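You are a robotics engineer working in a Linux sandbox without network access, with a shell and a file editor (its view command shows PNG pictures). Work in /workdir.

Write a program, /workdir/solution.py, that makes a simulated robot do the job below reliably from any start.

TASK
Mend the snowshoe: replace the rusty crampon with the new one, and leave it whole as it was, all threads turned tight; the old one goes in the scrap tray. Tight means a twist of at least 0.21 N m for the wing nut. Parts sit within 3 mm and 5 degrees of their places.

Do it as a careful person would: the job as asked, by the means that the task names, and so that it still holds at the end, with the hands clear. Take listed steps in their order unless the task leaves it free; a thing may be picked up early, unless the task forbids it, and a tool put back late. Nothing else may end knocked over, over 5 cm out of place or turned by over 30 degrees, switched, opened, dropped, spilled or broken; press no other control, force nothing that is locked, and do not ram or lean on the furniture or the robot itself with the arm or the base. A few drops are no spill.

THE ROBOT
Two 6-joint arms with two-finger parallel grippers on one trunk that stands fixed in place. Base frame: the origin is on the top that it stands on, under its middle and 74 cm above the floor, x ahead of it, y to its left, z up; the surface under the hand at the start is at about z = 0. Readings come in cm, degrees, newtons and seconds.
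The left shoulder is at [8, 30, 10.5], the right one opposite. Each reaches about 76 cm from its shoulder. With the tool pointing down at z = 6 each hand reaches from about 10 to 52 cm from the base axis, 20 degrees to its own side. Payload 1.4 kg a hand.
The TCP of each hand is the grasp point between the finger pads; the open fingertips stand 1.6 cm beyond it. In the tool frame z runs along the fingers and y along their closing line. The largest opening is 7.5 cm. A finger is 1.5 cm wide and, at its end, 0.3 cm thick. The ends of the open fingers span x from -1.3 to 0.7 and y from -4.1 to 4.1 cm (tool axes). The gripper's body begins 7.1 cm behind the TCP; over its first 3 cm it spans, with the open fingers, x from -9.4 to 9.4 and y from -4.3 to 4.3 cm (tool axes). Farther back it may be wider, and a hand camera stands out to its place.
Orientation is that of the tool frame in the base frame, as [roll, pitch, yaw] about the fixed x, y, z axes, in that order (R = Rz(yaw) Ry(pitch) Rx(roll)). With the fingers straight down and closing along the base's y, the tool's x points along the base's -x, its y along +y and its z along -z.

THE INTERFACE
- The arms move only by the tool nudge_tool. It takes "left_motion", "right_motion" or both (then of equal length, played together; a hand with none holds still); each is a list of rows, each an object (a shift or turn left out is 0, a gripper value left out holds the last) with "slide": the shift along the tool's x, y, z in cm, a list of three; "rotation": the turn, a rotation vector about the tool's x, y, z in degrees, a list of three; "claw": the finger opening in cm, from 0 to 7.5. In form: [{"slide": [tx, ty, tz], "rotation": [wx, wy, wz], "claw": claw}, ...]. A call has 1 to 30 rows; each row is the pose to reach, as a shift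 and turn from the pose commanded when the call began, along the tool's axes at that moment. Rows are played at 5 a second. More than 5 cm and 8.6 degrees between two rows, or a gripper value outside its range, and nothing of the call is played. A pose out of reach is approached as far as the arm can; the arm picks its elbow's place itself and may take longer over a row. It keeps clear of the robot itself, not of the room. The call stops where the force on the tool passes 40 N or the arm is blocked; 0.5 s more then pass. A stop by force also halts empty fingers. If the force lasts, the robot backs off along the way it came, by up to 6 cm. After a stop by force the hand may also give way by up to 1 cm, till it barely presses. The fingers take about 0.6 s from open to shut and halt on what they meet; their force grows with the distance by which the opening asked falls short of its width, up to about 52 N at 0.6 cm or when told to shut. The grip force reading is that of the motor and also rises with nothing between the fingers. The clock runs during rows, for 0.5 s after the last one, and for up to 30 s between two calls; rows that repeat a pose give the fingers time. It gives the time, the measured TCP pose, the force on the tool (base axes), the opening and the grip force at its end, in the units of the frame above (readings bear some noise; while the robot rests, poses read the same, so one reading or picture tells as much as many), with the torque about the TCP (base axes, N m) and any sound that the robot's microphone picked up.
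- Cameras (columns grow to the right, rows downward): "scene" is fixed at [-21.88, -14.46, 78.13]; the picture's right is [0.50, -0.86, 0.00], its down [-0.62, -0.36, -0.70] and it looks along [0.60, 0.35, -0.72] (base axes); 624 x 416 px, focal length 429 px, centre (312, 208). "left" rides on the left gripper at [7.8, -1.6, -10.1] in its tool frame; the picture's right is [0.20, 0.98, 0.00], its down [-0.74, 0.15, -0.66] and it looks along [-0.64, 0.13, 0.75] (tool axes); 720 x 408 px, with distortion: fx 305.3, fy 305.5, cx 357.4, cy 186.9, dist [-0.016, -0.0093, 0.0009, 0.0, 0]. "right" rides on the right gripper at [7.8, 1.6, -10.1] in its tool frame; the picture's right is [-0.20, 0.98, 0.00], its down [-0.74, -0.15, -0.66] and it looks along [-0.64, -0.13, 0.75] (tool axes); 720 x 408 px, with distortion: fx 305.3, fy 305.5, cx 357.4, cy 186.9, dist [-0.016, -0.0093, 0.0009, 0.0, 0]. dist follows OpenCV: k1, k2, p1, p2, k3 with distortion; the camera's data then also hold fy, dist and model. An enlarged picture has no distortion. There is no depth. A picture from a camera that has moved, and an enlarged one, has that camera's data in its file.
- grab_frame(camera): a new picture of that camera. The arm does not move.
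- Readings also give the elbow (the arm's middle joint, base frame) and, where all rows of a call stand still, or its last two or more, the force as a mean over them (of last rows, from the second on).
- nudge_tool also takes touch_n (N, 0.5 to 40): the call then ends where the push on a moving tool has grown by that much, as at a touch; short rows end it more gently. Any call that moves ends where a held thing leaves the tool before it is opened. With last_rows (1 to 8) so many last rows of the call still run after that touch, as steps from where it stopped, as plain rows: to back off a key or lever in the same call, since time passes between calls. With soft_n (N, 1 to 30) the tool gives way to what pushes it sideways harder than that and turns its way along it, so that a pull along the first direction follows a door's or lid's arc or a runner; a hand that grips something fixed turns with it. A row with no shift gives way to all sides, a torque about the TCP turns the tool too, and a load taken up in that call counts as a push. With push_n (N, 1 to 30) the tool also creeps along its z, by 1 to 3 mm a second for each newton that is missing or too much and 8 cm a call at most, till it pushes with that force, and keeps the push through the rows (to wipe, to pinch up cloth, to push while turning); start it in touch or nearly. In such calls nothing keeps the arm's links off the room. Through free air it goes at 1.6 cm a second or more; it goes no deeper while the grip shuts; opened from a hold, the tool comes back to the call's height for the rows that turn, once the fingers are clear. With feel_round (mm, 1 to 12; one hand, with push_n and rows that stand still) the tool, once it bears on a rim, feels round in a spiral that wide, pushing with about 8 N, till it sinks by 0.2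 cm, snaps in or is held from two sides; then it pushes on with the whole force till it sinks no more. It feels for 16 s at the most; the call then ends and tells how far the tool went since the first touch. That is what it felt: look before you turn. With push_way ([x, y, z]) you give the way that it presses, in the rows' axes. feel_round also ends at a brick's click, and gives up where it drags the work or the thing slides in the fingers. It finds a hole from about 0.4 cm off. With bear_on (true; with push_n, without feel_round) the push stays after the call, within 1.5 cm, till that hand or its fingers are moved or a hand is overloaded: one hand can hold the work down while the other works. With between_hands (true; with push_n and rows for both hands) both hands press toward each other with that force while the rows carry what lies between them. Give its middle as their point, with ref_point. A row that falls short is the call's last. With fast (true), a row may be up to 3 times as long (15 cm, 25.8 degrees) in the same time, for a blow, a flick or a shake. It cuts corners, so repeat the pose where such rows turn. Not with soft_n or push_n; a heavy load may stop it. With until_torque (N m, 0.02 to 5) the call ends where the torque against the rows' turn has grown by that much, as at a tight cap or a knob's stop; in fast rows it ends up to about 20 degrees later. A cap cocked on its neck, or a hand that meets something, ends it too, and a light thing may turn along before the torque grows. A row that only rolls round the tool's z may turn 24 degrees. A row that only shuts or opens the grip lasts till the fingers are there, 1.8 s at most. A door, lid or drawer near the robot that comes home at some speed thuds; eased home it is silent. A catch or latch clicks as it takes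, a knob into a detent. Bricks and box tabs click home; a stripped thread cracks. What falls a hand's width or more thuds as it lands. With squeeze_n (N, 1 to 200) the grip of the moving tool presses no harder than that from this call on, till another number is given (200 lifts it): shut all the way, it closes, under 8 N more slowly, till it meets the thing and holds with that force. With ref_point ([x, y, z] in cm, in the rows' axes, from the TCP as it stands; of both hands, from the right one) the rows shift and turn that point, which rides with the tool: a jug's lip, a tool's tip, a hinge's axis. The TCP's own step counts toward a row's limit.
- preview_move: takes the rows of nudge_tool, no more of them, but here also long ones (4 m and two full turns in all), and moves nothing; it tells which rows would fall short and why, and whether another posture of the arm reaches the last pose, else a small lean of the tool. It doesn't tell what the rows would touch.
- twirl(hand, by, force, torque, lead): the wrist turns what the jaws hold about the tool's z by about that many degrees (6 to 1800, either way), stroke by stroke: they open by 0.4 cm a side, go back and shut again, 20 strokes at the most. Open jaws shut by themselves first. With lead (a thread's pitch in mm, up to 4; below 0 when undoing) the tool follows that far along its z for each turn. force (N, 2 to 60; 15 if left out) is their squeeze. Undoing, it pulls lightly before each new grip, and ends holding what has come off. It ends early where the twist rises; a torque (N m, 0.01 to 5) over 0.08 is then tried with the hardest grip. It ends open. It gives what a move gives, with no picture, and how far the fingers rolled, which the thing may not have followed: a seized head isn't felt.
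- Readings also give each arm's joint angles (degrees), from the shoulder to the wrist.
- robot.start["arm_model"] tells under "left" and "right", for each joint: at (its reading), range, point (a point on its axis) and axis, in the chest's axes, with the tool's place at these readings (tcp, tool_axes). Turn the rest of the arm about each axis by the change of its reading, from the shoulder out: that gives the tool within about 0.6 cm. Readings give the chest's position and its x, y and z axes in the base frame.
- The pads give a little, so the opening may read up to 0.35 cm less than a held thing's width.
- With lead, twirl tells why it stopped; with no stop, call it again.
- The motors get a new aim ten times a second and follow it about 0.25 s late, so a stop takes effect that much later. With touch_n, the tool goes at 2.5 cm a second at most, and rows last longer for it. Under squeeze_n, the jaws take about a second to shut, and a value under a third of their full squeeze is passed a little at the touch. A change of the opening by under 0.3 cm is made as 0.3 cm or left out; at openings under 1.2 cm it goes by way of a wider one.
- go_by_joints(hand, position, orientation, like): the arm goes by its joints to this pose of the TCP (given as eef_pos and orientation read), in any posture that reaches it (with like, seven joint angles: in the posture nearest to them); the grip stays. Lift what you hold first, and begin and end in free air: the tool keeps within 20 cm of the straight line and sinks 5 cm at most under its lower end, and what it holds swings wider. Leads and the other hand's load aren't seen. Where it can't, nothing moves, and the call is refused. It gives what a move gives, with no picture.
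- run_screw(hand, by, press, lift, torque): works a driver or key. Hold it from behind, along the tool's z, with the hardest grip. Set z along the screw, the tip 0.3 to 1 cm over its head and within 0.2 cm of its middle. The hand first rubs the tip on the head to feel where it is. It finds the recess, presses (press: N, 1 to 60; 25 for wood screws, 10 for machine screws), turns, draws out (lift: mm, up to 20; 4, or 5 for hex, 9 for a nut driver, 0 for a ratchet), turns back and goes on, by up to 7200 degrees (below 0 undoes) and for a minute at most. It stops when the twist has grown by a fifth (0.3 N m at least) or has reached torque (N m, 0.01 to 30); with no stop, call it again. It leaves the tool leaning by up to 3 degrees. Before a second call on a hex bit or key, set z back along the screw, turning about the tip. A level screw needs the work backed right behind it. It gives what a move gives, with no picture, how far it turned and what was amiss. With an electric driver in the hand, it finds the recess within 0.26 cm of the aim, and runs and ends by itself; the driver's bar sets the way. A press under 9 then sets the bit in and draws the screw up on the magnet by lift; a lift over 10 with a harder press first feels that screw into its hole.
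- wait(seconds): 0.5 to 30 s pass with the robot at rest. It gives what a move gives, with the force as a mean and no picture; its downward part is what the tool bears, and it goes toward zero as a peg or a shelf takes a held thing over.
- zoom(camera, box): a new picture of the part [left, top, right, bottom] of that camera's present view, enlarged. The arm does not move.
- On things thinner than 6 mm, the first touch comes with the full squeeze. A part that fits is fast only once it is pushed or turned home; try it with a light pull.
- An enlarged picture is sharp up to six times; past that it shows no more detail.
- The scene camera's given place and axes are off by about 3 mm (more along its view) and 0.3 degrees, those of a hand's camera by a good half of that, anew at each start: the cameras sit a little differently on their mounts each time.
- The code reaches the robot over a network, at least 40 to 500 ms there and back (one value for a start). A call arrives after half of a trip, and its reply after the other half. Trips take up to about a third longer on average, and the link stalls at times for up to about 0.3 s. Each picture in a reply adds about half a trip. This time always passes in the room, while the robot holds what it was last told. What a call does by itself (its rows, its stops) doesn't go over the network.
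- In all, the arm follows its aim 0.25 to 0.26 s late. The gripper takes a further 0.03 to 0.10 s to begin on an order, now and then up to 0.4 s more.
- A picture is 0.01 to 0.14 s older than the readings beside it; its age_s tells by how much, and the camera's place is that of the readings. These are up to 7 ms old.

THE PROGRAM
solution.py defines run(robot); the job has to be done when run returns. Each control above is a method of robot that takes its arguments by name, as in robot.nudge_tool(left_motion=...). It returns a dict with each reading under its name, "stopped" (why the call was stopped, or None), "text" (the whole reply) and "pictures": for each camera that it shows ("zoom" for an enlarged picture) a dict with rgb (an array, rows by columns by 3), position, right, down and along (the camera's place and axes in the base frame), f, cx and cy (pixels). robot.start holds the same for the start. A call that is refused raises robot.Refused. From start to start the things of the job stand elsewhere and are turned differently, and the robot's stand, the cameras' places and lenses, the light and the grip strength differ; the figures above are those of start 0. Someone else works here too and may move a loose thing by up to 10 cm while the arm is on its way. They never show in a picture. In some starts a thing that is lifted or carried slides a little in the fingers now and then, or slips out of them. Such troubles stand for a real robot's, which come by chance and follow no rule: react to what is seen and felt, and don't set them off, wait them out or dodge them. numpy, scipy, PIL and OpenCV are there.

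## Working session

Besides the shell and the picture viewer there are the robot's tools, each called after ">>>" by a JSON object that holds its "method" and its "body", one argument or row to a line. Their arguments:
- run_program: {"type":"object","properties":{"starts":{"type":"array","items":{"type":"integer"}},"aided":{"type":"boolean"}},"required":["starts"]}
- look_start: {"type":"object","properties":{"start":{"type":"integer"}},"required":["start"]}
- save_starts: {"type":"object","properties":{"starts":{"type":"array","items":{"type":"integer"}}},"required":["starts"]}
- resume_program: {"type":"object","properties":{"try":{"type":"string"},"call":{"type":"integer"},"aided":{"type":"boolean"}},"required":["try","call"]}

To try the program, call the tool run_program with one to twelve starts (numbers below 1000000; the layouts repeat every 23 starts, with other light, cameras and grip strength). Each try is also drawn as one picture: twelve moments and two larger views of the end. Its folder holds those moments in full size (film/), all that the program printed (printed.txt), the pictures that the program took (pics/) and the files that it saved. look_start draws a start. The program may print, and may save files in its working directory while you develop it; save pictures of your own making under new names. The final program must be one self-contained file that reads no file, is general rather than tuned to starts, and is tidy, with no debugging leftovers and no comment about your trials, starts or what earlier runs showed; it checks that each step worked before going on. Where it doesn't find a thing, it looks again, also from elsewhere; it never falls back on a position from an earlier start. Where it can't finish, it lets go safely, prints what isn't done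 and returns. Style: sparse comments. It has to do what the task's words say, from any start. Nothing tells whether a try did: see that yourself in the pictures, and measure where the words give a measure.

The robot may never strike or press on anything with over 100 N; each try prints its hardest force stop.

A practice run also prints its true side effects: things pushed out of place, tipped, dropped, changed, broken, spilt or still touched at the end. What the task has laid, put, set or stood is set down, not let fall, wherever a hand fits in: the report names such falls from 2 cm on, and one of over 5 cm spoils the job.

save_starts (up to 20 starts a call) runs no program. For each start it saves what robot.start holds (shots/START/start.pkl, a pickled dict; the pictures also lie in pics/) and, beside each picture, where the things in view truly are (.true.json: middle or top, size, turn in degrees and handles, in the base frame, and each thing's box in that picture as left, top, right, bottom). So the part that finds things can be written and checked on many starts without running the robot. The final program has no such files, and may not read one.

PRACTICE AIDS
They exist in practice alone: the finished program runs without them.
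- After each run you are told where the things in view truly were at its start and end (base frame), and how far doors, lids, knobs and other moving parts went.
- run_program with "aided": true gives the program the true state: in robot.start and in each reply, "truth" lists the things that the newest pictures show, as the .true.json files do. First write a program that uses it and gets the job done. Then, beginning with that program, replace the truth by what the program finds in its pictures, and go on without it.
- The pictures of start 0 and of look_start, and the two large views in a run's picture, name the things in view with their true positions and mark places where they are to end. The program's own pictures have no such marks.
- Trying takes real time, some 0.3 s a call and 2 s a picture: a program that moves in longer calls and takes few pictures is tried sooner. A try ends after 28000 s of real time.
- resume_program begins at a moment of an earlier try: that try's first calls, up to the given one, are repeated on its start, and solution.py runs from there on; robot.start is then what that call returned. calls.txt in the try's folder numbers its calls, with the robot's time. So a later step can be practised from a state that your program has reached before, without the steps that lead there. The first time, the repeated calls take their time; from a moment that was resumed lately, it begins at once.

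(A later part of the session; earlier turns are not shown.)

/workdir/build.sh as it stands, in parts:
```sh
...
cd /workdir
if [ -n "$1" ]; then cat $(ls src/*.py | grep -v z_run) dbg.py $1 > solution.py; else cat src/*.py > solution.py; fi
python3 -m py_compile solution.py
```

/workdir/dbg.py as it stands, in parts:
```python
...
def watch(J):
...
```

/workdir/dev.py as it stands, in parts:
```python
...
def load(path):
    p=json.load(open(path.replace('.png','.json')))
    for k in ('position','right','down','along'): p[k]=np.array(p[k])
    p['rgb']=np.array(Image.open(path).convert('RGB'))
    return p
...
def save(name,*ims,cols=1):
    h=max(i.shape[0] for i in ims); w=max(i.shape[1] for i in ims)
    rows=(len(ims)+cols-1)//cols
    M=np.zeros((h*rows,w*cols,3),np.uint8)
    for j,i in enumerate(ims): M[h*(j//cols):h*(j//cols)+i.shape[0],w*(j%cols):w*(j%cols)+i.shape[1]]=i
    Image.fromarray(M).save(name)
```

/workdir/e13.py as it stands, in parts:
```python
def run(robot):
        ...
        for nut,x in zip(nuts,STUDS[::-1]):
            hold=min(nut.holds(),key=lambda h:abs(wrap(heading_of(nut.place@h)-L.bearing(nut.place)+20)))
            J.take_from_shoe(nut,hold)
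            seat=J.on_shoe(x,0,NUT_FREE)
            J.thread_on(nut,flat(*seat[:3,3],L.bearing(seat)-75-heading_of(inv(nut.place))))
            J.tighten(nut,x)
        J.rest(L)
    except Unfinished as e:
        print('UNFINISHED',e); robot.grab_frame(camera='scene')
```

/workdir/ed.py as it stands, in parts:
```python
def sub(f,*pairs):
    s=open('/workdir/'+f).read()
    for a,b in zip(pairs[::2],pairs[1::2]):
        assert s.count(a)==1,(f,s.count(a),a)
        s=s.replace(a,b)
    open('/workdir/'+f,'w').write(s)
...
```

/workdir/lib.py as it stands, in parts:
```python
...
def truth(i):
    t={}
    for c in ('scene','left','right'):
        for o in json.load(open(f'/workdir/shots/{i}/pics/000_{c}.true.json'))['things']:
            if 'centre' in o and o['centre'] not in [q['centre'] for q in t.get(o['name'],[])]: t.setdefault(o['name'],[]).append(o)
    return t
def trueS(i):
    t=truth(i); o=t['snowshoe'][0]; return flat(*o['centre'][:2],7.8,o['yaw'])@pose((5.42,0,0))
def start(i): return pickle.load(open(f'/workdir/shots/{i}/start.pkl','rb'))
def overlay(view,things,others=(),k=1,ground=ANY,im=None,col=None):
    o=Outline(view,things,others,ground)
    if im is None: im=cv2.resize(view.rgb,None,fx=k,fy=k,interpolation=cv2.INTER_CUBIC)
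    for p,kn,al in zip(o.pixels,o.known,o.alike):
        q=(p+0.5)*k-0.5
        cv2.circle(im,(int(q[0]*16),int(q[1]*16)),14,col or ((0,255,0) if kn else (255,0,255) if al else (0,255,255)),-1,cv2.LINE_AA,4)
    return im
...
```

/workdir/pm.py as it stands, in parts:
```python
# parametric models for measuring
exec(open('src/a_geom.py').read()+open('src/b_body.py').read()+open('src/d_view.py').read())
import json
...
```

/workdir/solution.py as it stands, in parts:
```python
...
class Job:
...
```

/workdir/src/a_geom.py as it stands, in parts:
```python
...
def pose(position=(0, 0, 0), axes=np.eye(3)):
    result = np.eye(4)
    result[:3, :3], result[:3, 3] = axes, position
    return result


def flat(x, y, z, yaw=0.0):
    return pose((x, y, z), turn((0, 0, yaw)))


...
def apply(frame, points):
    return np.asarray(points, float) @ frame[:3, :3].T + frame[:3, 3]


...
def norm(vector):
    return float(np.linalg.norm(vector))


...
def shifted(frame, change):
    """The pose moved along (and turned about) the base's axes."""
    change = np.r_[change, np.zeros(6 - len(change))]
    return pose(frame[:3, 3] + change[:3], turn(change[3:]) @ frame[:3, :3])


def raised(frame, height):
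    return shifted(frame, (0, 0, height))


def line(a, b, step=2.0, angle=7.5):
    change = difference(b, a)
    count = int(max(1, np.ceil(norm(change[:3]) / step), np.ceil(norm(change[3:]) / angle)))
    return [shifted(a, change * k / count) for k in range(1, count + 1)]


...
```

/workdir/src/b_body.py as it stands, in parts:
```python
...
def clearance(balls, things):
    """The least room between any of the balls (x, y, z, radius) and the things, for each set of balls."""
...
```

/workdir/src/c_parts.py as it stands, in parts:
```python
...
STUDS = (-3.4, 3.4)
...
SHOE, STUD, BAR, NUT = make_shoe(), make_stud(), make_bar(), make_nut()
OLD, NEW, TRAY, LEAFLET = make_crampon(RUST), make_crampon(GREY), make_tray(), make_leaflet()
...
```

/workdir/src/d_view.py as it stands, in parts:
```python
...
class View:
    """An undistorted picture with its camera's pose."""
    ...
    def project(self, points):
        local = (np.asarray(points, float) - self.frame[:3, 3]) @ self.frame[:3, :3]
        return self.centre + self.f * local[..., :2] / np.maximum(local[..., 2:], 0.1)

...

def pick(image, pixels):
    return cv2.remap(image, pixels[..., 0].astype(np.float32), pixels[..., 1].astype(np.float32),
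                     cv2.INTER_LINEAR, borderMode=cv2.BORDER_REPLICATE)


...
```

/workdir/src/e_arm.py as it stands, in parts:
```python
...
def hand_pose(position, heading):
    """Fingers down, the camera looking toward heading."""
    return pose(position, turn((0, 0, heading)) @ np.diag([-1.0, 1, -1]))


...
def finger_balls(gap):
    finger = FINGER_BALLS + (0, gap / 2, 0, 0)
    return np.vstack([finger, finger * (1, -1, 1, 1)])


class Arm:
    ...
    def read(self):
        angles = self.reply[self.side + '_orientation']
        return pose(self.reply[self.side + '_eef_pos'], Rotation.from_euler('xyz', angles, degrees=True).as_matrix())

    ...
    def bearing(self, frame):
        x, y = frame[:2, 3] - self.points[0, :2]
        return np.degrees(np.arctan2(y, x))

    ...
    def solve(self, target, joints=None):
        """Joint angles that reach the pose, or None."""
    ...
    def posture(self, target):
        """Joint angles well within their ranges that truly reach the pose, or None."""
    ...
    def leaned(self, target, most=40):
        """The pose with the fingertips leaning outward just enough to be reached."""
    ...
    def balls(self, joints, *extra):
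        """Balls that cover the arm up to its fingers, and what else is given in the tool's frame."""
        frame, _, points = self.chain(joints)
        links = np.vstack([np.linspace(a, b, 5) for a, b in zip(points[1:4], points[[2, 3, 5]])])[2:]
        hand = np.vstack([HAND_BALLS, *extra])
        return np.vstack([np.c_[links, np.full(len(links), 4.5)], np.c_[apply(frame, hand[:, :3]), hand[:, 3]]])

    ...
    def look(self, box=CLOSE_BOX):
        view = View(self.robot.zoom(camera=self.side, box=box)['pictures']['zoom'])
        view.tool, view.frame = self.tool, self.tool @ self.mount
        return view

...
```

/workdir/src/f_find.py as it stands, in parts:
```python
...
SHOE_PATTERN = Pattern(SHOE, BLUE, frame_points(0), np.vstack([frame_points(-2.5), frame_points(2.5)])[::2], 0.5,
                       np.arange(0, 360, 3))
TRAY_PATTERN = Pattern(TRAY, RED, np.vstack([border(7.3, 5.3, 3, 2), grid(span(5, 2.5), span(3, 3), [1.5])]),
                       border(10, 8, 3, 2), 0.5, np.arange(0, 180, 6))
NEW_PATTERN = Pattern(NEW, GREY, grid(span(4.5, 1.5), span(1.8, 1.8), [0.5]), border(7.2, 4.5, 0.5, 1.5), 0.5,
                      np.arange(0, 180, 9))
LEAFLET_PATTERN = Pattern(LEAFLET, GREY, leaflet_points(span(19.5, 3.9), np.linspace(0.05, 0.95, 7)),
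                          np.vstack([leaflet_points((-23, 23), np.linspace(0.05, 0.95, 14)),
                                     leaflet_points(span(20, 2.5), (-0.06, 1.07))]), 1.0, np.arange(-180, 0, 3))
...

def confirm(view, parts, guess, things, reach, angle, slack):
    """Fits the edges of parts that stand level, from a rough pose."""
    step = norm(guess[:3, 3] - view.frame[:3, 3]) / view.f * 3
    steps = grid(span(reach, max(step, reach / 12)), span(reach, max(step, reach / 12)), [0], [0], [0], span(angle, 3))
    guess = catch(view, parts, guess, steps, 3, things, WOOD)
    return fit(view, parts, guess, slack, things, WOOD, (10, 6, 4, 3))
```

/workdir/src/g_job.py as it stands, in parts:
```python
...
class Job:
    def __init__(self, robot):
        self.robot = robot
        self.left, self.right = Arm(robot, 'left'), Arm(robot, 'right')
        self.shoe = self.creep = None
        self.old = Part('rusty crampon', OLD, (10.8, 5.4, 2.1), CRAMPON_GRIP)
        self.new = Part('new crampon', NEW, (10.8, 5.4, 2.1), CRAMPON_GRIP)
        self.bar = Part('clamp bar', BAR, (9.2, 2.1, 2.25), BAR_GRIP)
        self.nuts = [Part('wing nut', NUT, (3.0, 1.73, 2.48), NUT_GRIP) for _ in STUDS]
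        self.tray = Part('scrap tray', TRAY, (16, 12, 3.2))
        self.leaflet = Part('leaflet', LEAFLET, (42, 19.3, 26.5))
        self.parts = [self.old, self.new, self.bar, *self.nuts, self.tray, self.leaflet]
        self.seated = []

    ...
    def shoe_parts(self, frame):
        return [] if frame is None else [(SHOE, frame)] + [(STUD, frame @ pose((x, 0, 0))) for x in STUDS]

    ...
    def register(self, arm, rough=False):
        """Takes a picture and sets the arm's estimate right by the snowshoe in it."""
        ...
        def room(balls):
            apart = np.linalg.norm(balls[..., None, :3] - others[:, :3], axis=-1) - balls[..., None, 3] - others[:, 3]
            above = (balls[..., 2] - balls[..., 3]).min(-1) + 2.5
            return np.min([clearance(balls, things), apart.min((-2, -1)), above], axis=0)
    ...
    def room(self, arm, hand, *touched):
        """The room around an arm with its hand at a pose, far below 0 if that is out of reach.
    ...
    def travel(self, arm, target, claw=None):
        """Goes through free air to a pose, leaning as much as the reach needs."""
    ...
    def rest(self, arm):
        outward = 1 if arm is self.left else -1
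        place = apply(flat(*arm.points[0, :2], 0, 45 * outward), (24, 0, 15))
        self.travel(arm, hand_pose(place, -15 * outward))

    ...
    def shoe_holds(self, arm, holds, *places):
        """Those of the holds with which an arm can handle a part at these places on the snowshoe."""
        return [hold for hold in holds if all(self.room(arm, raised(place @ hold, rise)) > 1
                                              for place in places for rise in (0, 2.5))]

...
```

```bash
cd /workdir && cat > t11.py <<'E'
from lib import *
class R: pass
for i in range(23):
    r=R(); r.start=start(i); J=Job(r); t=truth(i); S=trueS(i)
    leaves=[(LEAFLET,flat(*o['centre'][:2],0,o['yaw'])) for o in t['leaflet']]
    things=leaves+J.shoe_parts(S)+[(NUT,S@pose((x,0,.8))) for x in STUDS]
    out=f'{i:2d} '
    for A in (J.left,J.right):
        o=1 if A is J.left else -1
        goal=A.posture(hand_pose(apply(flat(*A.points[0,:2],0,45*o),(24,0,15)),-15*o))
        first=shifted(A.read,(-9,-9,0)) if o<0 else raised(A.read,2)
        qs=[A.solve(p,A.joints) for p in [A.read]+line(A.read,first)]
        qs+=list(np.linspace(qs[-1],goal,10))
        direct=np.linspace(A.joints,goal,12)
        f=lambda qs: clearance(np.array([A.balls(q,finger_balls(7.5)) for q in qs]),things)
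        out+=f'{A.side[0]} {A.read[:3,3].round().astype(int).tolist()} start {f(qs)[0]:.1f} min {f(qs).min():.1f} direct {f(direct).min():.1f} | '
    print(out,len(leaves))
E
python3 t11.py
```

```text
 0 l [40, 30, 13] start 3.1 min 3.1 direct 3.2 | r [40, -30, 13] start 2.7 min 2.7 direct 2.7 |  2
 1 l [40, 30, 12] start 2.5 min 2.5 direct 2.5 | r [40, -30, 12] start 22.1 min 22.1 direct 22.0 |  1
 2 l [40, 30, 11] start 2.0 min 2.0 direct 2.1 | r [40, -30, 12] start 15.5 min 15.5 direct 15.5 |  1
 3 l [40, 30, 12] start 2.4 min 2.4 direct 2.4 | r [40, -30, 12] start 22.1 min 22.1 direct 22.1 |  1
 4 l [40, 30, 11] start 1.6 min 1.6 direct 1.6 | r [40, -30, 12] start 15.8 min 15.8 direct 15.7 |  1
 5 l [40, 30, 12] start 3.0 min 3.0 direct 3.0 | r [40, -30, 13] start 22.1 min 22.1 direct 22.1 |  1
 6 l [40, 30, 12] start 2.8 min 2.8 direct 2.8 | r [24, -46, 13] start 4.2 min 4.2 direct 4.3 |  1
 7 l [40, 30, 12] start 2.0 min 2.0 direct 1.9 | r [40, -30, 12] start 3.7 min 3.7 direct 3.7 |  2
 8 l [40, 30, 12] start 1.9 min 1.9 direct 1.9 | r [39, -22, 12] start 2.1 min 2.1 direct 2.1 |  2
 9 l [40, 30, 12] start 2.7 min 2.7 direct 2.8 | r [40, -30, 13] start 0.3 min 0.3 direct 0.3 |  2
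10 l [40, 30, 11] start 2.2 min 2.2 direct 2.2 | r [40, -30, 12] start -1.1 min -1.1 direct -1.1 |  2
11 l [40, 30, 12] start 2.2 min 2.2 direct 2.2 | r [40, -30, 12] start 15.5 min 15.5 direct 15.5 |  1
12 l [40, 30, 12] start 2.9 min 2.9 direct 2.9 | r [40, -30, 12] start 3.8 min 3.8 direct 2.5 |  2
13 l [39, 30, 13] start 2.9 min 2.9 direct 2.8 | r [40, -30, 13] start -0.3 min -0.3 direct -0.3 |  2
14 l [40, 30, 11] start 1.3 min 1.3 direct 1.3 | r [40, -30, 12] start 11.8 min 11.8 direct 11.8 |  1
15 l [40, 30, 12] start 1.9 min 1.9 direct 1.9 | r [40, -30, 12] start 3.7 min 3.7 direct 3.7 |  2
16 l [40, 29, 12] start 2.3 min 2.3 direct 2.3 | r [40, -30, 12] start 22.1 min 22.1 direct 22.0 |  1
17 l [40, 30, 12] start 2.1 min 2.1 direct 2.1 | r [40, -30, 12] start -0.3 min -0.3 direct -0.3 |  2
18 l [40, 30, 12] start 2.3 min 2.3 direct 2.3 | r [40, -30, 12] start 13.5 min 13.5 direct 13.5 |  1
19 l [40, 30, 12] start 1.9 min 1.9 direct 1.9 | r [40, -30, 12] start 1.5 min 1.4 direct 1.5 |  2
20 l [40, 30, 12] start 2.3 min 2.3 direct 2.2 | r [40, -30, 12] start 2.8 min 2.8 direct 2.0 |  2
21 l [40, 30, 11] start 2.2 min 2.2 direct 2.2 | r [40, -30, 12] start 22.0 min 22.0 direct 22.0 |  1
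22 l [40, 30, 12] start 2.3 min 2.3 direct 2.3 | r [40, -30, 12] start 15.5 min 15.5 direct 15.5 |  1
```

```bash
cd /workdir && python3 - <<'E'
from ed import *
sub('src/d_view.py','''def pick(image, pixels):''','''def take_view(robot, camera, box=None):
    if box is None:
        return View(robot.grab_frame(camera=camera)['pictures'][camera])
    return View(robot.zoom(camera=camera, box=box)['pictures']['zoom'])


def pick(image, pixels):''')
sub('src/e_arm.py','''View(self.robot.zoom(camera=self.side, box=box)['pictures']['zoom'])''','''take_view(self.robot, self.side, box)''')
sub('src/f_find.py','''def confirm(view''','''def box_around(view, points, margin=1.3):
    """A box of the picture's own shape that holds the points."""
    pixels = np.clip(view.project(points), 0, view.size)
    half = view.size / 2 * np.clip((np.ptp(pixels, axis=0) * margin / view.size).max(), 0.17, 1)
    middle = np.clip((pixels.min(0) + pixels.max(0)) / 2, half, view.size - half)
    return np.r_[middle - half, middle + half].round().astype(int).tolist()


def confirm(view''')
sub('src/g_job.py','''        return [hold for hold in holds if all(self.room(arm, raised(place @ hold, rise)) > 1
                                              for place in places for rise in (0, 2.5))]''','''        return [hold for hold in holds if all(self.room(arm, arm.leaned(raised(place @ hold, rise), lean)) > 1
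                                              for place in places for rise, lean in ((0, 0), (2.5, 5)))]''')
E
cat > e15.py <<'E'
import json,os
def run(robot):
    J=Job(robot); L,R=J.left,J.right
    T=TRUTH[[k for k in range(23) if TRUTH[k]['key']==min((TRUTH[q]['key'] for q in range(23)),key=lambda key:min(norm(np.subtract(key[n],t['centre'][:2])) for t in robot.start['truth'] if t['name']==n) if False else sum(min([norm(np.subtract(key[n],t['centre'][:2])) for t in robot.start['truth'] if t['name']==n] or [0]) for n in key))][0]]
    S=J.shoe=np.array(T['shoe']); watch(J); data=[]
    J.tray.place,J.new.place,J.leaflet.place=(np.array(T[n]) for n in ('tray','new','leaflet'))
    def keep(tag,eye,box=None):
        v=eye.look(box) if eye else take_view(J.robot,'scene',box)
        data.append(dict(tag=tag,eye=eye and eye.side,box=box,png=cv2.imencode('.png',v.rgb)[1],f=v.f,centre=v.centre,frame=v.frame,tool=getattr(v,'tool',None),
            arms={a.side:dict(reply={k:x for k,x in a.reply.items() if k.startswith(a.side)},error=a.error.copy(),spread=a.spread.copy(),mount=a.mount) for a in (L,R)}))
        return v
    def zooms(tag,v,*names):
        for n in names:
            pat,P={'shoe':(SHOE_PATTERN,S),'leaflet':(LEAFLET_PATTERN,J.leaflet.place),'tray':(TRAY_PATTERN,J.tray.place),'new':(NEW_PATTERN,J.new.place)}[n]
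            keep(tag+' '+n,None,box_around(v,apply(P,pat.outside)))
    try:
        J.rest(R); J.rest(L)
        zooms('rest',keep('rest',None),'shoe','leaflet'); keep('rest',R)
        for b in (-60,):
            J.travel(L,hand_pose(apply(flat(*L.points[0,:2],0,b+25),(20,0,18)),b+25)); keep('before',L)
        az=L.bearing(S)
        for h in (0,70,-70):
            J.travel(L,hand_pose(apply(S,(0,0,7)),az+h),5); J.register(L,h==0); keep(f'over{h}',L)
        zooms('over',keep('over',None),'tray','new')
        for A,bs in ((L,(20,70)),(R,(20,70))):
            for b in bs:
                J.travel(A,hand_pose(apply(flat(*A.points[0,:2],0,b),(20,0,18)),b)); keep(f'out{b}',A)
            J.rest(A)
    except Unfinished as e:
        print('UNFINISHED',e)
    pickle.dump(dict(data=data,truth=T,start={k:v for k,v in robot.start.items() if k!='truth'}),open('survey.pkl','wb'))
E
python3 - <<'E'
import sys; sys.path.insert(0,'/workdir')
from lib import *
TR=[]
for i in range(23):
    t=truth(i)
    def P(n): o=[o for o in t[n] if o['yaw']!=45][0]; return flat(*o['centre'][:2],0,o['yaw'])
    TR.append(dict(key={n:[o for o in t[n] if o['yaw']!=45][0]['centre'][:2] for n in ('snowshoe','leaflet','scrap tray','crampon')},shoe=trueS(i).round(4).tolist(),tray=P('scrap tray').round(4).tolist(),new=P('crampon').round(4).tolist(),leaflet=P('leaflet').round(4).tolist()))
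open('/workdir/truths.py','w').write('TRUTH='+repr(TR)+'''
def layout(robot):
    return min(TRUTH,key=lambda T:sum(min([norm(np.subtract(T['key'][n],t['centre'][:2])) for t in robot.start['truth'] if t['name']==n] or [0]) for n in T['key']))
''')
s=open('/workdir/e15.py').read().split('\n'); s[3]='    T=layout(robot)'; open('/workdir/e15.py','w').write('\n'.join(s))
E
sed -i 's/dbg.py \$1/dbg.py truths.py $1/' build.sh && ./build.sh e15.py && python3 t10.py
```

```text
0 [21.  -9.7] -108 ([('l', 0, 0, 0.0)], 1.9) 0.1 [2, 2]
1 [29.9 -4. ] -19 ([('l', 0, 0, 2.5)], 2.3, [30.0, -6.0], -20, [('l', 0, 0, 0.0)]) 1.8 [2, 3]
2 [ 42.1 -17.7] 178 ([('r', 180, 0, 2.5)], 2.3, [24.0, -16.0], -160, [('l', 0, 0, 0.0)]) 2.0 [1, 2]
3 [ 39.3 -15. ] 159 ([('r', 180, 0, 0.0)], 2.3, [34.0, -10.0], -160, [('l', 0, 0, 0.0), ('l', 180, 0, 0.0)]) 1.9 [2, 3]
4 [ 27.2 -26.8] -63 ([('r', 0, 0, 0.0)], 2.8, [22.0, -12.0], -60, [('l', 0, 0, 0.0)]) 2.6 [1, 2]
5 [27.9 -9.1] -45 ([('l', 0, 0, 0.0)], 2.8) 0.0 [2, 3]
6 [ 15.8 -16.1] 55 ([('l', 180, 12, 0.0)], 0.7, [18.0, -20.0], 120, [('r', 180, 0, 0.0), ('r', 180, 12, 0.0)]) 1.8 [2, 3]
7 [ 21.  -13.9] 168 ([('l', 180, 0, 0.0)], 2.8) 0.0 [2, 2]
8 [15.3 -4.2] -157 ([('l', 0, 0, 0.0)], 2.0) 0.0 [2, 2]
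9 [ 11.5 -10.6] 155 ([('l', 180, 12, 0.0)], 2.3, [12.0, -10.0], -160, [('l', 180, 0, 0.0), ('l', 0, 0, 0.0)]) 1.8 [2, 2]
10 [  9.4 -13.3] 131 ([('r', 0, 0, 0.0)], 1.3, [18.0, -20.0], 120, [('r', 180, 0, 0.0), ('r', 180, 12, 0.0)]) 1.4 [2, 3]
11 [ 33.  -22.2] -15 ([('r', 0, 0, 0.0)], 2.8, [24.0, -14.0], 0, [('l', 0, 0, 0.0)]) 2.2 [1, 2]
12 [  9.  -14.5] 84 ([('l', 180, 24, 0.0)], 2.0, [18.0, -20.0], 120, [('r', 180, 12, 0.0)]) 2.0 [2, 2]
13 [14.9 -0.4] 72 ([('l', 180, 0, 0.0)], 2.8) 0.0 [2, 2]
14 [ 39.3 -18.3] 106 ([('r', 0, 0, 0.0)], 2.8, [26.0, -16.0], 40, [('l', 0, 0, 0.0)]) 2.2 [1, 2]
15 [ 8.9 -4.8] -127 ([('l', 0, 12, -2.5)], 0.8, [10.0, -10.0], -160, [('l', 180, 0, 0.0), ('l', 0, 0, 0.0)]) 1.7 [2, 2]
16 [33.3 -7.7] 141 ([('l', 180, 0, 2.5)], 2.8, [30.0, -8.0], 140, [('l', 180, 0, 0.0)]) 1.6 [2, 3]
17 [11.6 -8.7] -112 ([('l', 0, 12, 0.0)], 2.6, [12.0, -10.0], -160, [('l', 180, 0, 0.0), ('l', 0, 0, 0.0)]) 1.9 [2, 2]
18 [ 38.2 -17.9] 39 ([('r', 0, 0, 0.0)], 2.6, [26.0, -16.0], 40, [('l', 0, 0, 0.0)]) 2.0 [1, 2]
19 [14.9  4.5] -167 ([('l', 0, 0, 0.0)], 2.0) 0.0 [2, 2]
20 [ 22.6 -21.5] 127 ([('r', 180, 0, 0.0)], 2.8) 0.1 [2, 3]
21 [ 22.4 -12.2] 31 ([('l', 180, 0, 0.0)], 2.0) 0.0 [2, 3]
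22 [ 31.2 -13.9] -19 ([('r', 0, 0, 0.0)], 2.4, [22.0, -12.0], -40, [('l', 0, 0, 0.0)]) 2.2 [1, 2]
```

>>> {"method": "run_program", "body": {
  "starts": [115,116,117,118,119,120,121,122,123,124,125,126],
  "aided": true
}}

```text
start 115: the program ran to its end; ended at 49 s after 30 calls; force stops 0; side effects: none; picture: runs/020_start115/film.png
truly, at the start (base frame, cm): crampon middle [21.0, -9.7, 1.1], turned -108.0 degrees; clamp bar middle [30.7, 11.7, 9.3], turned -135.0 degrees; wing nut middle [33.2, 14.1, 9.9], turned -135.0 degrees; wing nut middle [28.3, 9.3, 9.9], turned -135.0 degrees; rusty crampon middle [30.8, 11.7, 8.9], turned -135.0 degrees; scrap top [63.9, 35.7, 0.4], turned -122.0 degrees; snowshoe middle [34.6, 15.4, 6.0], turned -135.0 degrees; scrap tray middle [63.9, 35.7, 1.6], turned -122.0 degrees; leaflet middle [56.2, -0.8, 13.3], turned -131.0 degrees; leaflet middle [73.3, -23.8, 13.3], turned 45.0 degrees; long tube middle [71.1, -53.5, 8.3], turned 45.0 degrees
truly, at the end (base frame, cm): crampon middle [21.0, -9.7, 1.1], turned -108.0 degrees; clamp bar middle [30.7, 11.7, 9.3], turned -135.0 degrees; wing nut middle [33.2, 14.1, 9.9], turned -135.0 degrees; wing nut middle [28.3, 9.3, 9.9], turned -135.0 degrees; rusty crampon middle [30.8, 11.7, 8.9], turned -135.0 degrees; scrap top [63.9, 35.7, 0.4], turned -122.0 degrees; snowshoe middle [34.6, 15.4, 6.0], turned -135.0 degrees

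start 116: the program ran to its end; ended at 44 s after 30 calls; force stops 0; side effects: none; picture: runs/020_start116/film.png
truly, at the start (base frame, cm): crampon middle [29.9, -4.0, 1.1], turned -19.0 degrees; clamp bar middle [33.5, 20.0, 9.3], turned -90.0 degrees; wing nut middle [33.5, 23.4, 9.9], turned -90.0 degrees; wing nut middle [33.5, 16.6, 9.9], turned -90.0 degrees; rusty crampon middle [33.5, 20.0, 8.9], turned -90.0 degrees; snowshoe middle [33.5, 25.4, 6.0], turned -90.0 degrees; leaflet middle [56.8, 26.6, 13.3], turned -80.0 degrees; scrap tray middle [22.5, 60.8, 1.6], turned -112.0 degrees
truly, at the end (base frame, cm): crampon middle [29.9, -4.0, 1.1], turned -19.0 degrees; clamp bar middle [33.5, 20.0, 9.3], turned -90.0 degrees; wing nut middle [33.5, 23.4, 9.9], turned -90.0 degrees; wing nut middle [33.5, 16.6, 9.9], turned -90.0 degrees; rusty crampon middle [33.5, 20.0, 8.9], turned -90.0 degrees; scrap top [22.5, 60.8, 0.4], turned -112.0 degrees; scrap tray middle [22.5, 60.8, 1.6], turned -112.0 degrees; snowshoe middle [33.5, 25.4, 6.0], turned -90.0 degrees; leaflet middle [56.8, 26.6, 13.3], turned -80.0 degrees

start 117: the program ran to its end; ended at 45 s after 30 calls; force stops 0; side effects: none; picture: runs/020_start117/film.png
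truly, at the start (base frame, cm): crampon middle [42.1, -17.7, 1.1], turned 178.0 degrees; clamp bar middle [33.5, 10.0, 9.3], turned -90.0 degrees; wing nut middle [33.5, 13.4, 9.9], turned -90.0 degrees; wing nut middle [33.5, 6.6, 9.9], turned -90.0 degrees; rusty crampon middle [33.5, 10.0, 8.9], turned -90.0 degrees; scrap top [34.9, 53.4, 0.4], turned -109.0 degrees; snowshoe middle [33.5, 15.4, 6.0], turned -90.0 degrees; leaflet middle [61.6, 26.5, 13.3], turned -92.0 degrees; scrap tray middle [34.9, 53.4, 1.6], turned -109.0 degrees
truly, at the end (base frame, cm): crampon middle [42.1, -17.7, 1.1], turned 178.0 degrees; clamp bar middle [33.5, 10.0, 9.3], turned -90.0 degrees; wing nut middle [33.5, 13.4, 9.9], turned -90.0 degrees; wing nut middle [33.5, 6.6, 9.9], turned -90.0 degrees; rusty crampon middle [33.5, 10.0, 8.9], turned -90.0 degrees; scrap top [34.9, 53.4, 0.4], turned -109.0 degrees; scrap tray middle [34.9, 53.4, 1.6], turned -109.0 degrees; snowshoe middle [33.5, 15.4, 6.0], turned -90.0 degrees; leaflet middle [61.6, 26.5, 13.3], turned -92.0 degrees

start 118: the program ran to its end; ended at 42 s after 30 calls; force stops 0; side effects: none; picture: runs/020_start118/film.png
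truly, at the start (base frame, cm): crampon middle [39.3, -15.0, 1.1], turned 159.0 degrees; clamp bar middle [33.5, 20.0, 9.3], turned -90.0 degrees; wing nut middle [33.5, 23.4, 9.9], turned -90.0 degrees; wing nut middle [33.5, 16.6, 9.9], turned -90.0 degrees; rusty crampon middle [33.5, 20.0, 8.9], turned -90.0 degrees; scrap top [35.3, 59.6, 0.4], turned -69.0 degrees; snowshoe middle [33.5, 25.4, 6.0], turned -90.0 degrees; leaflet middle [60.3, 29.8, 13.3], turned -84.0 degrees; scrap tray middle [35.3, 59.6, 1.6], turned -69.0 degrees
truly, at the end (base frame, cm): crampon middle [39.3, -15.0, 1.1], turned 159.0 degrees; clamp bar middle [33.5, 20.0, 9.3], turned -90.0 degrees; wing nut middle [33.5, 23.4, 9.9], turned -90.0 degrees; wing nut middle [33.5, 16.6, 9.9], turned -90.0 degrees; rusty crampon middle [33.5, 20.0, 8.9], turned -90.0 degrees; scrap top [35.3, 59.6, 0.4], turned -69.0 degrees; scrap tray middle [35.3, 59.6, 1.6], turned -69.0 degrees; snowshoe middle [33.5, 25.4, 6.0], turned -90.0 degrees; leaflet middle [60.3, 29.8, 13.3], turned -84.0 degrees

start 119: the program ran to its end; ended at 59 s after 30 calls; force stops 0; side effects: none; picture: runs/020_start119/film.png
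truly, at the start (base frame, cm): crampon middle [27.2, -26.8, 1.1], turned -63.0 degrees; clamp bar middle [33.5, 10.0, 9.3], turned -90.0 degrees; wing nut middle [33.5, 13.4, 9.9], turned -90.0 degrees; wing nut middle [33.5, 6.6, 9.9], turned -90.0 degrees; rusty crampon middle [33.5, 10.0, 8.9], turned -90.0 degrees; scrap top [35.1, 49.5, 0.4], turned -120.0 degrees; snowshoe middle [33.5, 15.4, 6.0], turned -90.0 degrees; leaflet middle [57.2, 25.6, 13.3], turned -94.0 degrees; scrap tray middle [35.1, 49.5, 1.6], turned -120.0 degrees
truly, at the end (base frame, cm): crampon middle [27.2, -26.8, 1.1], turned -63.0 degrees; clamp bar middle [33.5, 10.0, 9.3], turned -90.0 degrees; wing nut middle [33.5, 13.4, 9.9], turned -90.0 degrees; wing nut middle [33.5, 6.6, 9.9], turned -90.0 degrees; rusty crampon middle [33.5, 10.0, 8.9], turned -90.0 degrees; scrap top [35.1, 49.5, 0.4], turned -120.0 degrees; scrap tray middle [35.1, 49.5, 1.6], turned -120.0 degrees; snowshoe middle [33.5, 15.4, 6.0], turned -90.0 degrees; leaflet middle [57.2, 25.6, 13.3], turned -94.0 degrees

start 120: the program ran to its end; ended at 50 s after 30 calls; force stops 0; side effects: none; picture: runs/020_start120/film.png
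truly, at the start (base frame, cm): crampon middle [27.9, -9.1, 1.1], turned -45.0 degrees; clamp bar middle [33.5, 20.0, 9.3], turned -90.0 degrees; wing nut middle [33.5, 23.4, 9.9], turned -90.0 degrees; wing nut middle [33.5, 16.6, 9.9], turned -90.0 degrees; rusty crampon middle [33.5, 20.0, 8.9], turned -90.0 degrees; scrap top [30.1, 62.6, 0.4], turned -106.0 degrees; snowshoe middle [33.5, 25.4, 6.0], turned -90.0 degrees; leaflet middle [58.6, 30.8, 13.3], turned -80.0 degrees; scrap tray middle [30.1, 62.6, 1.6], turned -106.0 degrees
truly, at the end (base frame, cm): crampon middle [27.9, -9.1, 1.1], turned -45.0 degrees; clamp bar middle [33.5, 20.0, 9.3], turned -90.0 degrees; wing nut middle [33.5, 23.4, 9.9], turned -90.0 degrees; wing nut middle [33.5, 16.6, 9.9], turned -90.0 degrees; rusty crampon middle [33.5, 20.0, 8.9], turned -90.0 degrees; scrap top [30.1, 62.6, 0.4], turned -106.0 degrees; scrap tray middle [30.1, 62.6, 1.6], turned -106.0 degrees; snowshoe middle [33.5, 25.4, 6.0], turned -90.0 degrees; leaflet middle [58.6, 30.8, 13.3], turned -80.0 degrees

start 121: the program ran to its end; ended at 44 s after 31 calls; force stops 0; side effects: none; picture: runs/020_start121/film.png
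truly, at the start (base frame, cm): crampon middle [15.8, -16.1, 1.1], turned 55.0 degrees; clamp bar middle [23.7, 4.6, 9.3], turned -135.0 degrees; wing nut middle [26.1, 7.0, 9.9], turned -135.0 degrees; wing nut middle [21.3, 2.2, 9.9], turned -135.0 degrees; rusty crampon middle [23.7, 4.6, 8.9], turned -135.0 degrees; scrap top [56.0, 32.3, 0.4], turned -148.0 degrees; scrap tray middle [56.0, 32.3, 1.6], turned -148.0 degrees; snowshoe middle [27.5, 8.4, 6.0], turned -135.0 degrees; leaflet middle [44.6, -18.1, 13.3], turned -128.0 degrees
truly, at the end (base frame, cm): crampon middle [15.8, -16.1, 1.1], turned 55.0 degrees; clamp bar middle [23.7, 4.6, 9.3], turned -135.0 degrees; wing nut middle [26.1, 7.0, 9.9], turned -135.0 degrees; wing nut middle [21.3, 2.2, 9.9], turned -135.0 degrees; rusty crampon middle [23.7, 4.6, 8.9], turned -135.0 degrees; scrap top [56.0, 32.3, 0.4], turned -148.0 degrees; leaflet middle [44.6, -18.1, 13.3], turned -128.0 degrees; scrap tray middle [56.0, 32.3, 1.6], turned -148.0 degrees; snowshoe middle [27.5, 8.4, 6.0], turned -135.0 degrees

start 122: the program ran to its end; ended at 52 s after 30 calls; force stops 0; side effects: none; picture: runs/020_start122/film.png
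truly, at the start (base frame, cm): crampon middle [21.0, -13.9, 1.1], turned 168.0 degrees; clamp bar middle [30.7, 11.7, 9.3], turned -135.0 degrees; wing nut middle [33.2, 14.1, 9.9], turned -135.0 degrees; wing nut middle [28.3, 9.3, 9.9], turned -135.0 degrees; rusty crampon middle [30.8, 11.7, 8.9], turned -135.0 degrees; scrap top [60.7, 43.4, 0.4], turned -169.0 degrees; snowshoe middle [34.6, 15.4, 6.0], turned -135.0 degrees; scrap tray middle [60.7, 43.4, 1.6], turned -169.0 degrees; leaflet middle [55.4, 0.9, 13.3], turned -147.0 degrees; leaflet middle [73.3, -23.8, 13.3], turned 45.0 degrees
truly, at the end (base frame, cm): crampon middle [21.0, -13.9, 1.1], turned 168.0 degrees; clamp bar middle [30.7, 11.7, 9.3], turned -135.0 degrees; wing nut middle [33.2, 14.1, 9.9], turned -135.0 degrees; wing nut middle [28.3, 9.3, 9.9], turned -135.0 degrees; rusty crampon middle [30.8, 11.7, 8.9], turned -135.0 degrees; scrap top [60.7, 43.4, 0.4], turned -169.0 degrees; snowshoe middle [34.6, 15.4, 6.0], turned -135.0 degrees; scrap tray middle [60.7, 43.4, 1.6], turned -169.0 degrees

start 123: the program ran to its end; ended at 41 s after 30 calls; force stops 0; side effects: none; picture: runs/020_start123/film.png
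truly, at the start (base frame, cm): crampon middle [15.3, -4.2, 1.1], turned -157.0 degrees; clamp bar middle [27.2, 15.2, 9.3], turned -135.0 degrees; wing nut middle [29.6, 17.6, 9.9], turned -135.0 degrees; wing nut middle [24.8, 12.8, 9.9], turned -135.0 degrees; rusty crampon middle [27.2, 15.2, 8.9], turned -135.0 degrees; scrap top [48.1, 50.2, 0.4], turned -151.0 degrees; snowshoe middle [31.1, 19.0, 6.0], turned -135.0 degrees; scrap tray middle [48.1, 50.2, 1.6], turned -151.0 degrees; leaflet middle [59.2, 5.0, 13.3], turned -136.0 degrees; leaflet middle [69.7, -20.2, 13.3], turned 45.0 degrees; long tube middle [67.6, -49.9, 8.3], turned 45.0 degrees
truly, at the end (base frame, cm): crampon middle [15.3, -4.2, 1.1], turned -157.0 degrees; clamp bar middle [27.2, 15.2, 9.3], turned -135.0 degrees; wing nut middle [29.6, 17.6, 9.9], turned -135.0 degrees; wing nut middle [24.8, 12.8, 9.9], turned -135.0 degrees; rusty crampon middle [27.2, 15.2, 8.9], turned -135.0 degrees; scrap top [48.1, 50.2, 0.4], turned -151.0 degrees; scrap tray middle [48.1, 50.2, 1.6], turned -151.0 degrees; snowshoe middle [31.1, 19.0, 6.0], turned -135.0 degrees

start 124: the program ran to its end; ended at 48 s after 31 calls; force stops 0; side effects: none; picture: runs/020_start124/film.png
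truly, at the start (base frame, cm): crampon middle [11.5, -10.6, 1.1], turned 155.0 degrees; clamp bar middle [30.7, 11.7, 9.3], turned -135.0 degrees; wing nut middle [33.2, 14.1, 9.9], turned -135.0 degrees; wing nut middle [28.3, 9.3, 9.9], turned -135.0 degrees; rusty crampon middle [30.8, 11.7, 8.9], turned -135.0 degrees; scrap top [50.6, 47.7, 0.4], turned -103.0 degrees; snowshoe middle [34.6, 15.4, 6.0], turned -135.0 degrees; leaflet middle [47.4, -8.7, 13.3], turned -141.0 degrees; scrap tray middle [50.6, 47.7, 1.6], turned -103.0 degrees; leaflet middle [73.3, -23.8, 13.3], turned 45.0 degrees; long tube middle [71.1, -53.5, 8.3], turned 45.0 degrees
truly, at the end (base frame, cm): crampon middle [11.5, -10.6, 1.1], turned 155.0 degrees; clamp bar middle [30.7, 11.7, 9.3], turned -135.0 degrees; wing nut middle [33.2, 14.1, 9.9], turned -135.0 degrees; wing nut middle [28.3, 9.3, 9.9], turned -135.0 degrees; rusty crampon middle [30.8, 11.7, 8.9], turned -135.0 degrees; scrap top [50.6, 47.7, 0.4], turned -103.0 degrees; scrap tray middle [50.6, 47.7, 1.6], turned -103.0 degrees; snowshoe middle [34.6, 15.4, 6.0], turned -135.0 degrees

start 125: the program ran to its end; ended at 50 s after 30 calls; force stops 0; side effects: none; picture: runs/020_start125/film.png
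truly, at the start (base frame, cm): crampon middle [9.4, -13.3, 1.1], turned 131.0 degrees; clamp bar middle [23.7, 4.6, 9.3], turned -135.0 degrees; wing nut middle [26.1, 7.0, 9.9], turned -135.0 degrees; wing nut middle [21.3, 2.2, 9.9], turned -135.0 degrees; rusty crampon middle [23.7, 4.6, 8.9], turned -135.0 degrees; scrap top [58.8, 28.4, 0.4], turned -142.0 degrees; scrap tray middle [58.8, 28.4, 1.6], turned -142.0 degrees; snowshoe middle [27.5, 8.4, 6.0], turned -135.0 degrees; leaflet middle [50.5, -7.2, 13.3], turned -137.0 degrees; leaflet middle [66.2, -30.9, 13.3], turned 45.0 degrees; long tube middle [64.1, -60.5, 8.3], turned 45.0 degrees
truly, at the end (base frame, cm): crampon middle [9.4, -13.3, 1.1], turned 131.0 degrees; clamp bar middle [23.7, 4.6, 9.3], turned -135.0 degrees; wing nut middle [26.1, 7.0, 9.9], turned -135.0 degrees; wing nut middle [21.3, 2.2, 9.9], turned -135.0 degrees; rusty crampon middle [23.7, 4.6, 8.9], turned -135.0 degrees; scrap top [58.8, 28.4, 0.4], turned -142.0 degrees; snowshoe middle [27.5, 8.4, 6.0], turned -135.0 degrees; scrap tray middle [58.8, 28.4, 1.6], turned -142.0 degrees; long tube middle [64.1, -60.5, 8.3], turned 45.0 degrees

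start 126: the program ran to its end; ended at 44 s after 30 calls; force stops 0; side effects: none; picture: runs/020_start126/film.png
truly, at the start (base frame, cm): crampon middle [33.0, -22.2, 1.1], turned -15.0 degrees; clamp bar middle [33.5, 10.0, 9.3], turned -90.0 degrees; wing nut middle [33.5, 13.4, 9.9], turned -90.0 degrees; wing nut middle [33.5, 6.6, 9.9], turned -90.0 degrees; rusty crampon middle [33.5, 10.0, 8.9], turned -90.0 degrees; scrap top [28.6, 50.9, 0.4], turned -71.0 degrees; leaflet middle [55.6, 27.6, 13.3], turned -85.0 degrees; snowshoe middle [33.5, 15.4, 6.0], turned -90.0 degrees; scrap tray middle [28.6, 50.9, 1.6], turned -71.0 degrees
truly, at the end (base frame, cm): crampon middle [33.0, -22.2, 1.1], turned -15.0 degrees; clamp bar middle [33.5, 10.0, 9.3], turned -90.0 degrees; wing nut middle [33.5, 13.4, 9.9], turned -90.0 degrees; wing nut middle [33.5, 6.6, 9.9], turned -90.0 degrees; rusty crampon middle [33.5, 10.0, 8.9], turned -90.0 degrees; scrap top [28.6, 50.9, 0.4], turned -71.0 degrees; scrap tray middle [28.6, 50.9, 1.6], turned -71.0 degrees; snowshoe middle [33.5, 15.4, 6.0], turned -90.0 degrees; leaflet middle [55.6, 27.6, 13.3], turned -85.0 degrees
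```

```bash
cd /workdir && cat >> lib.py <<'E'
class Bot: pass
def survey_data(run):
    D=pickle.load(open(f'/workdir/runs/{run}/survey.pkl','rb')); r=Bot(); r.start=D['start']; J=Job(r); out=[]
    for d in D['data']:
        F=d['frame']
        v=View(dict(f=d['f'],cx=d['centre'][0],cy=d['centre'][1],rgb=cv2.imdecode(d['png'],1),right=F[:3,0],down=F[:3,1],along=F[:3,2],position=F[:3,3]))
        v.tool,v.tag,v.eye,v.arms=d['tool'],d['tag'],d['eye'],d['arms']; out.append(v)
    return J,{k:np.array(x) for k,x in D['truth'].items() if k!='key'},out
def restore(J,v):
    for A in (J.left,J.right):
        s=v.arms[A.side]; A.reply,A.error,A.spread,A.mount=s['reply'],s['error'].copy(),s['spread'].copy(),s['mount']
    return {'left':J.left,'right':J.right,None:None}[v.eye]
E
cat > t12.py <<'E'
from lib import *
import sys
J,T,vs=survey_data(sys.argv[1])
ims=[]
for v in vs:
    im=overlay(v,[(SHOE,T['shoe']),(LEAFLET,T['leaflet']),(TRAY,T['tray']),(NEW,T['new'])])
    im=cv2.resize(im,(480,290),interpolation=cv2.INTER_AREA); cv2.putText(im,f'{v.eye} {v.tag}',(4,14),0,.5,(255,255,0),1); ims.append(im)
save('v/a.png',*ims,cols=4)
E
python3 t12.py 020_start121; cat runs/020_*/printed.txt | head; grep -c '!!' runs/020_*/log.txt
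```

```text
runs/020_start115/log.txt:0
runs/020_start116/log.txt:0
runs/020_start117/log.txt:0
runs/020_start118/log.txt:0
runs/020_start119/log.txt:0
runs/020_start120/log.txt:0
runs/020_start121/log.txt:0
runs/020_start122/log.txt:0
runs/020_start123/log.txt:0
runs/020_start124/log.txt:0
runs/020_start125/log.txt:0
runs/020_start126/log.txt:0
```

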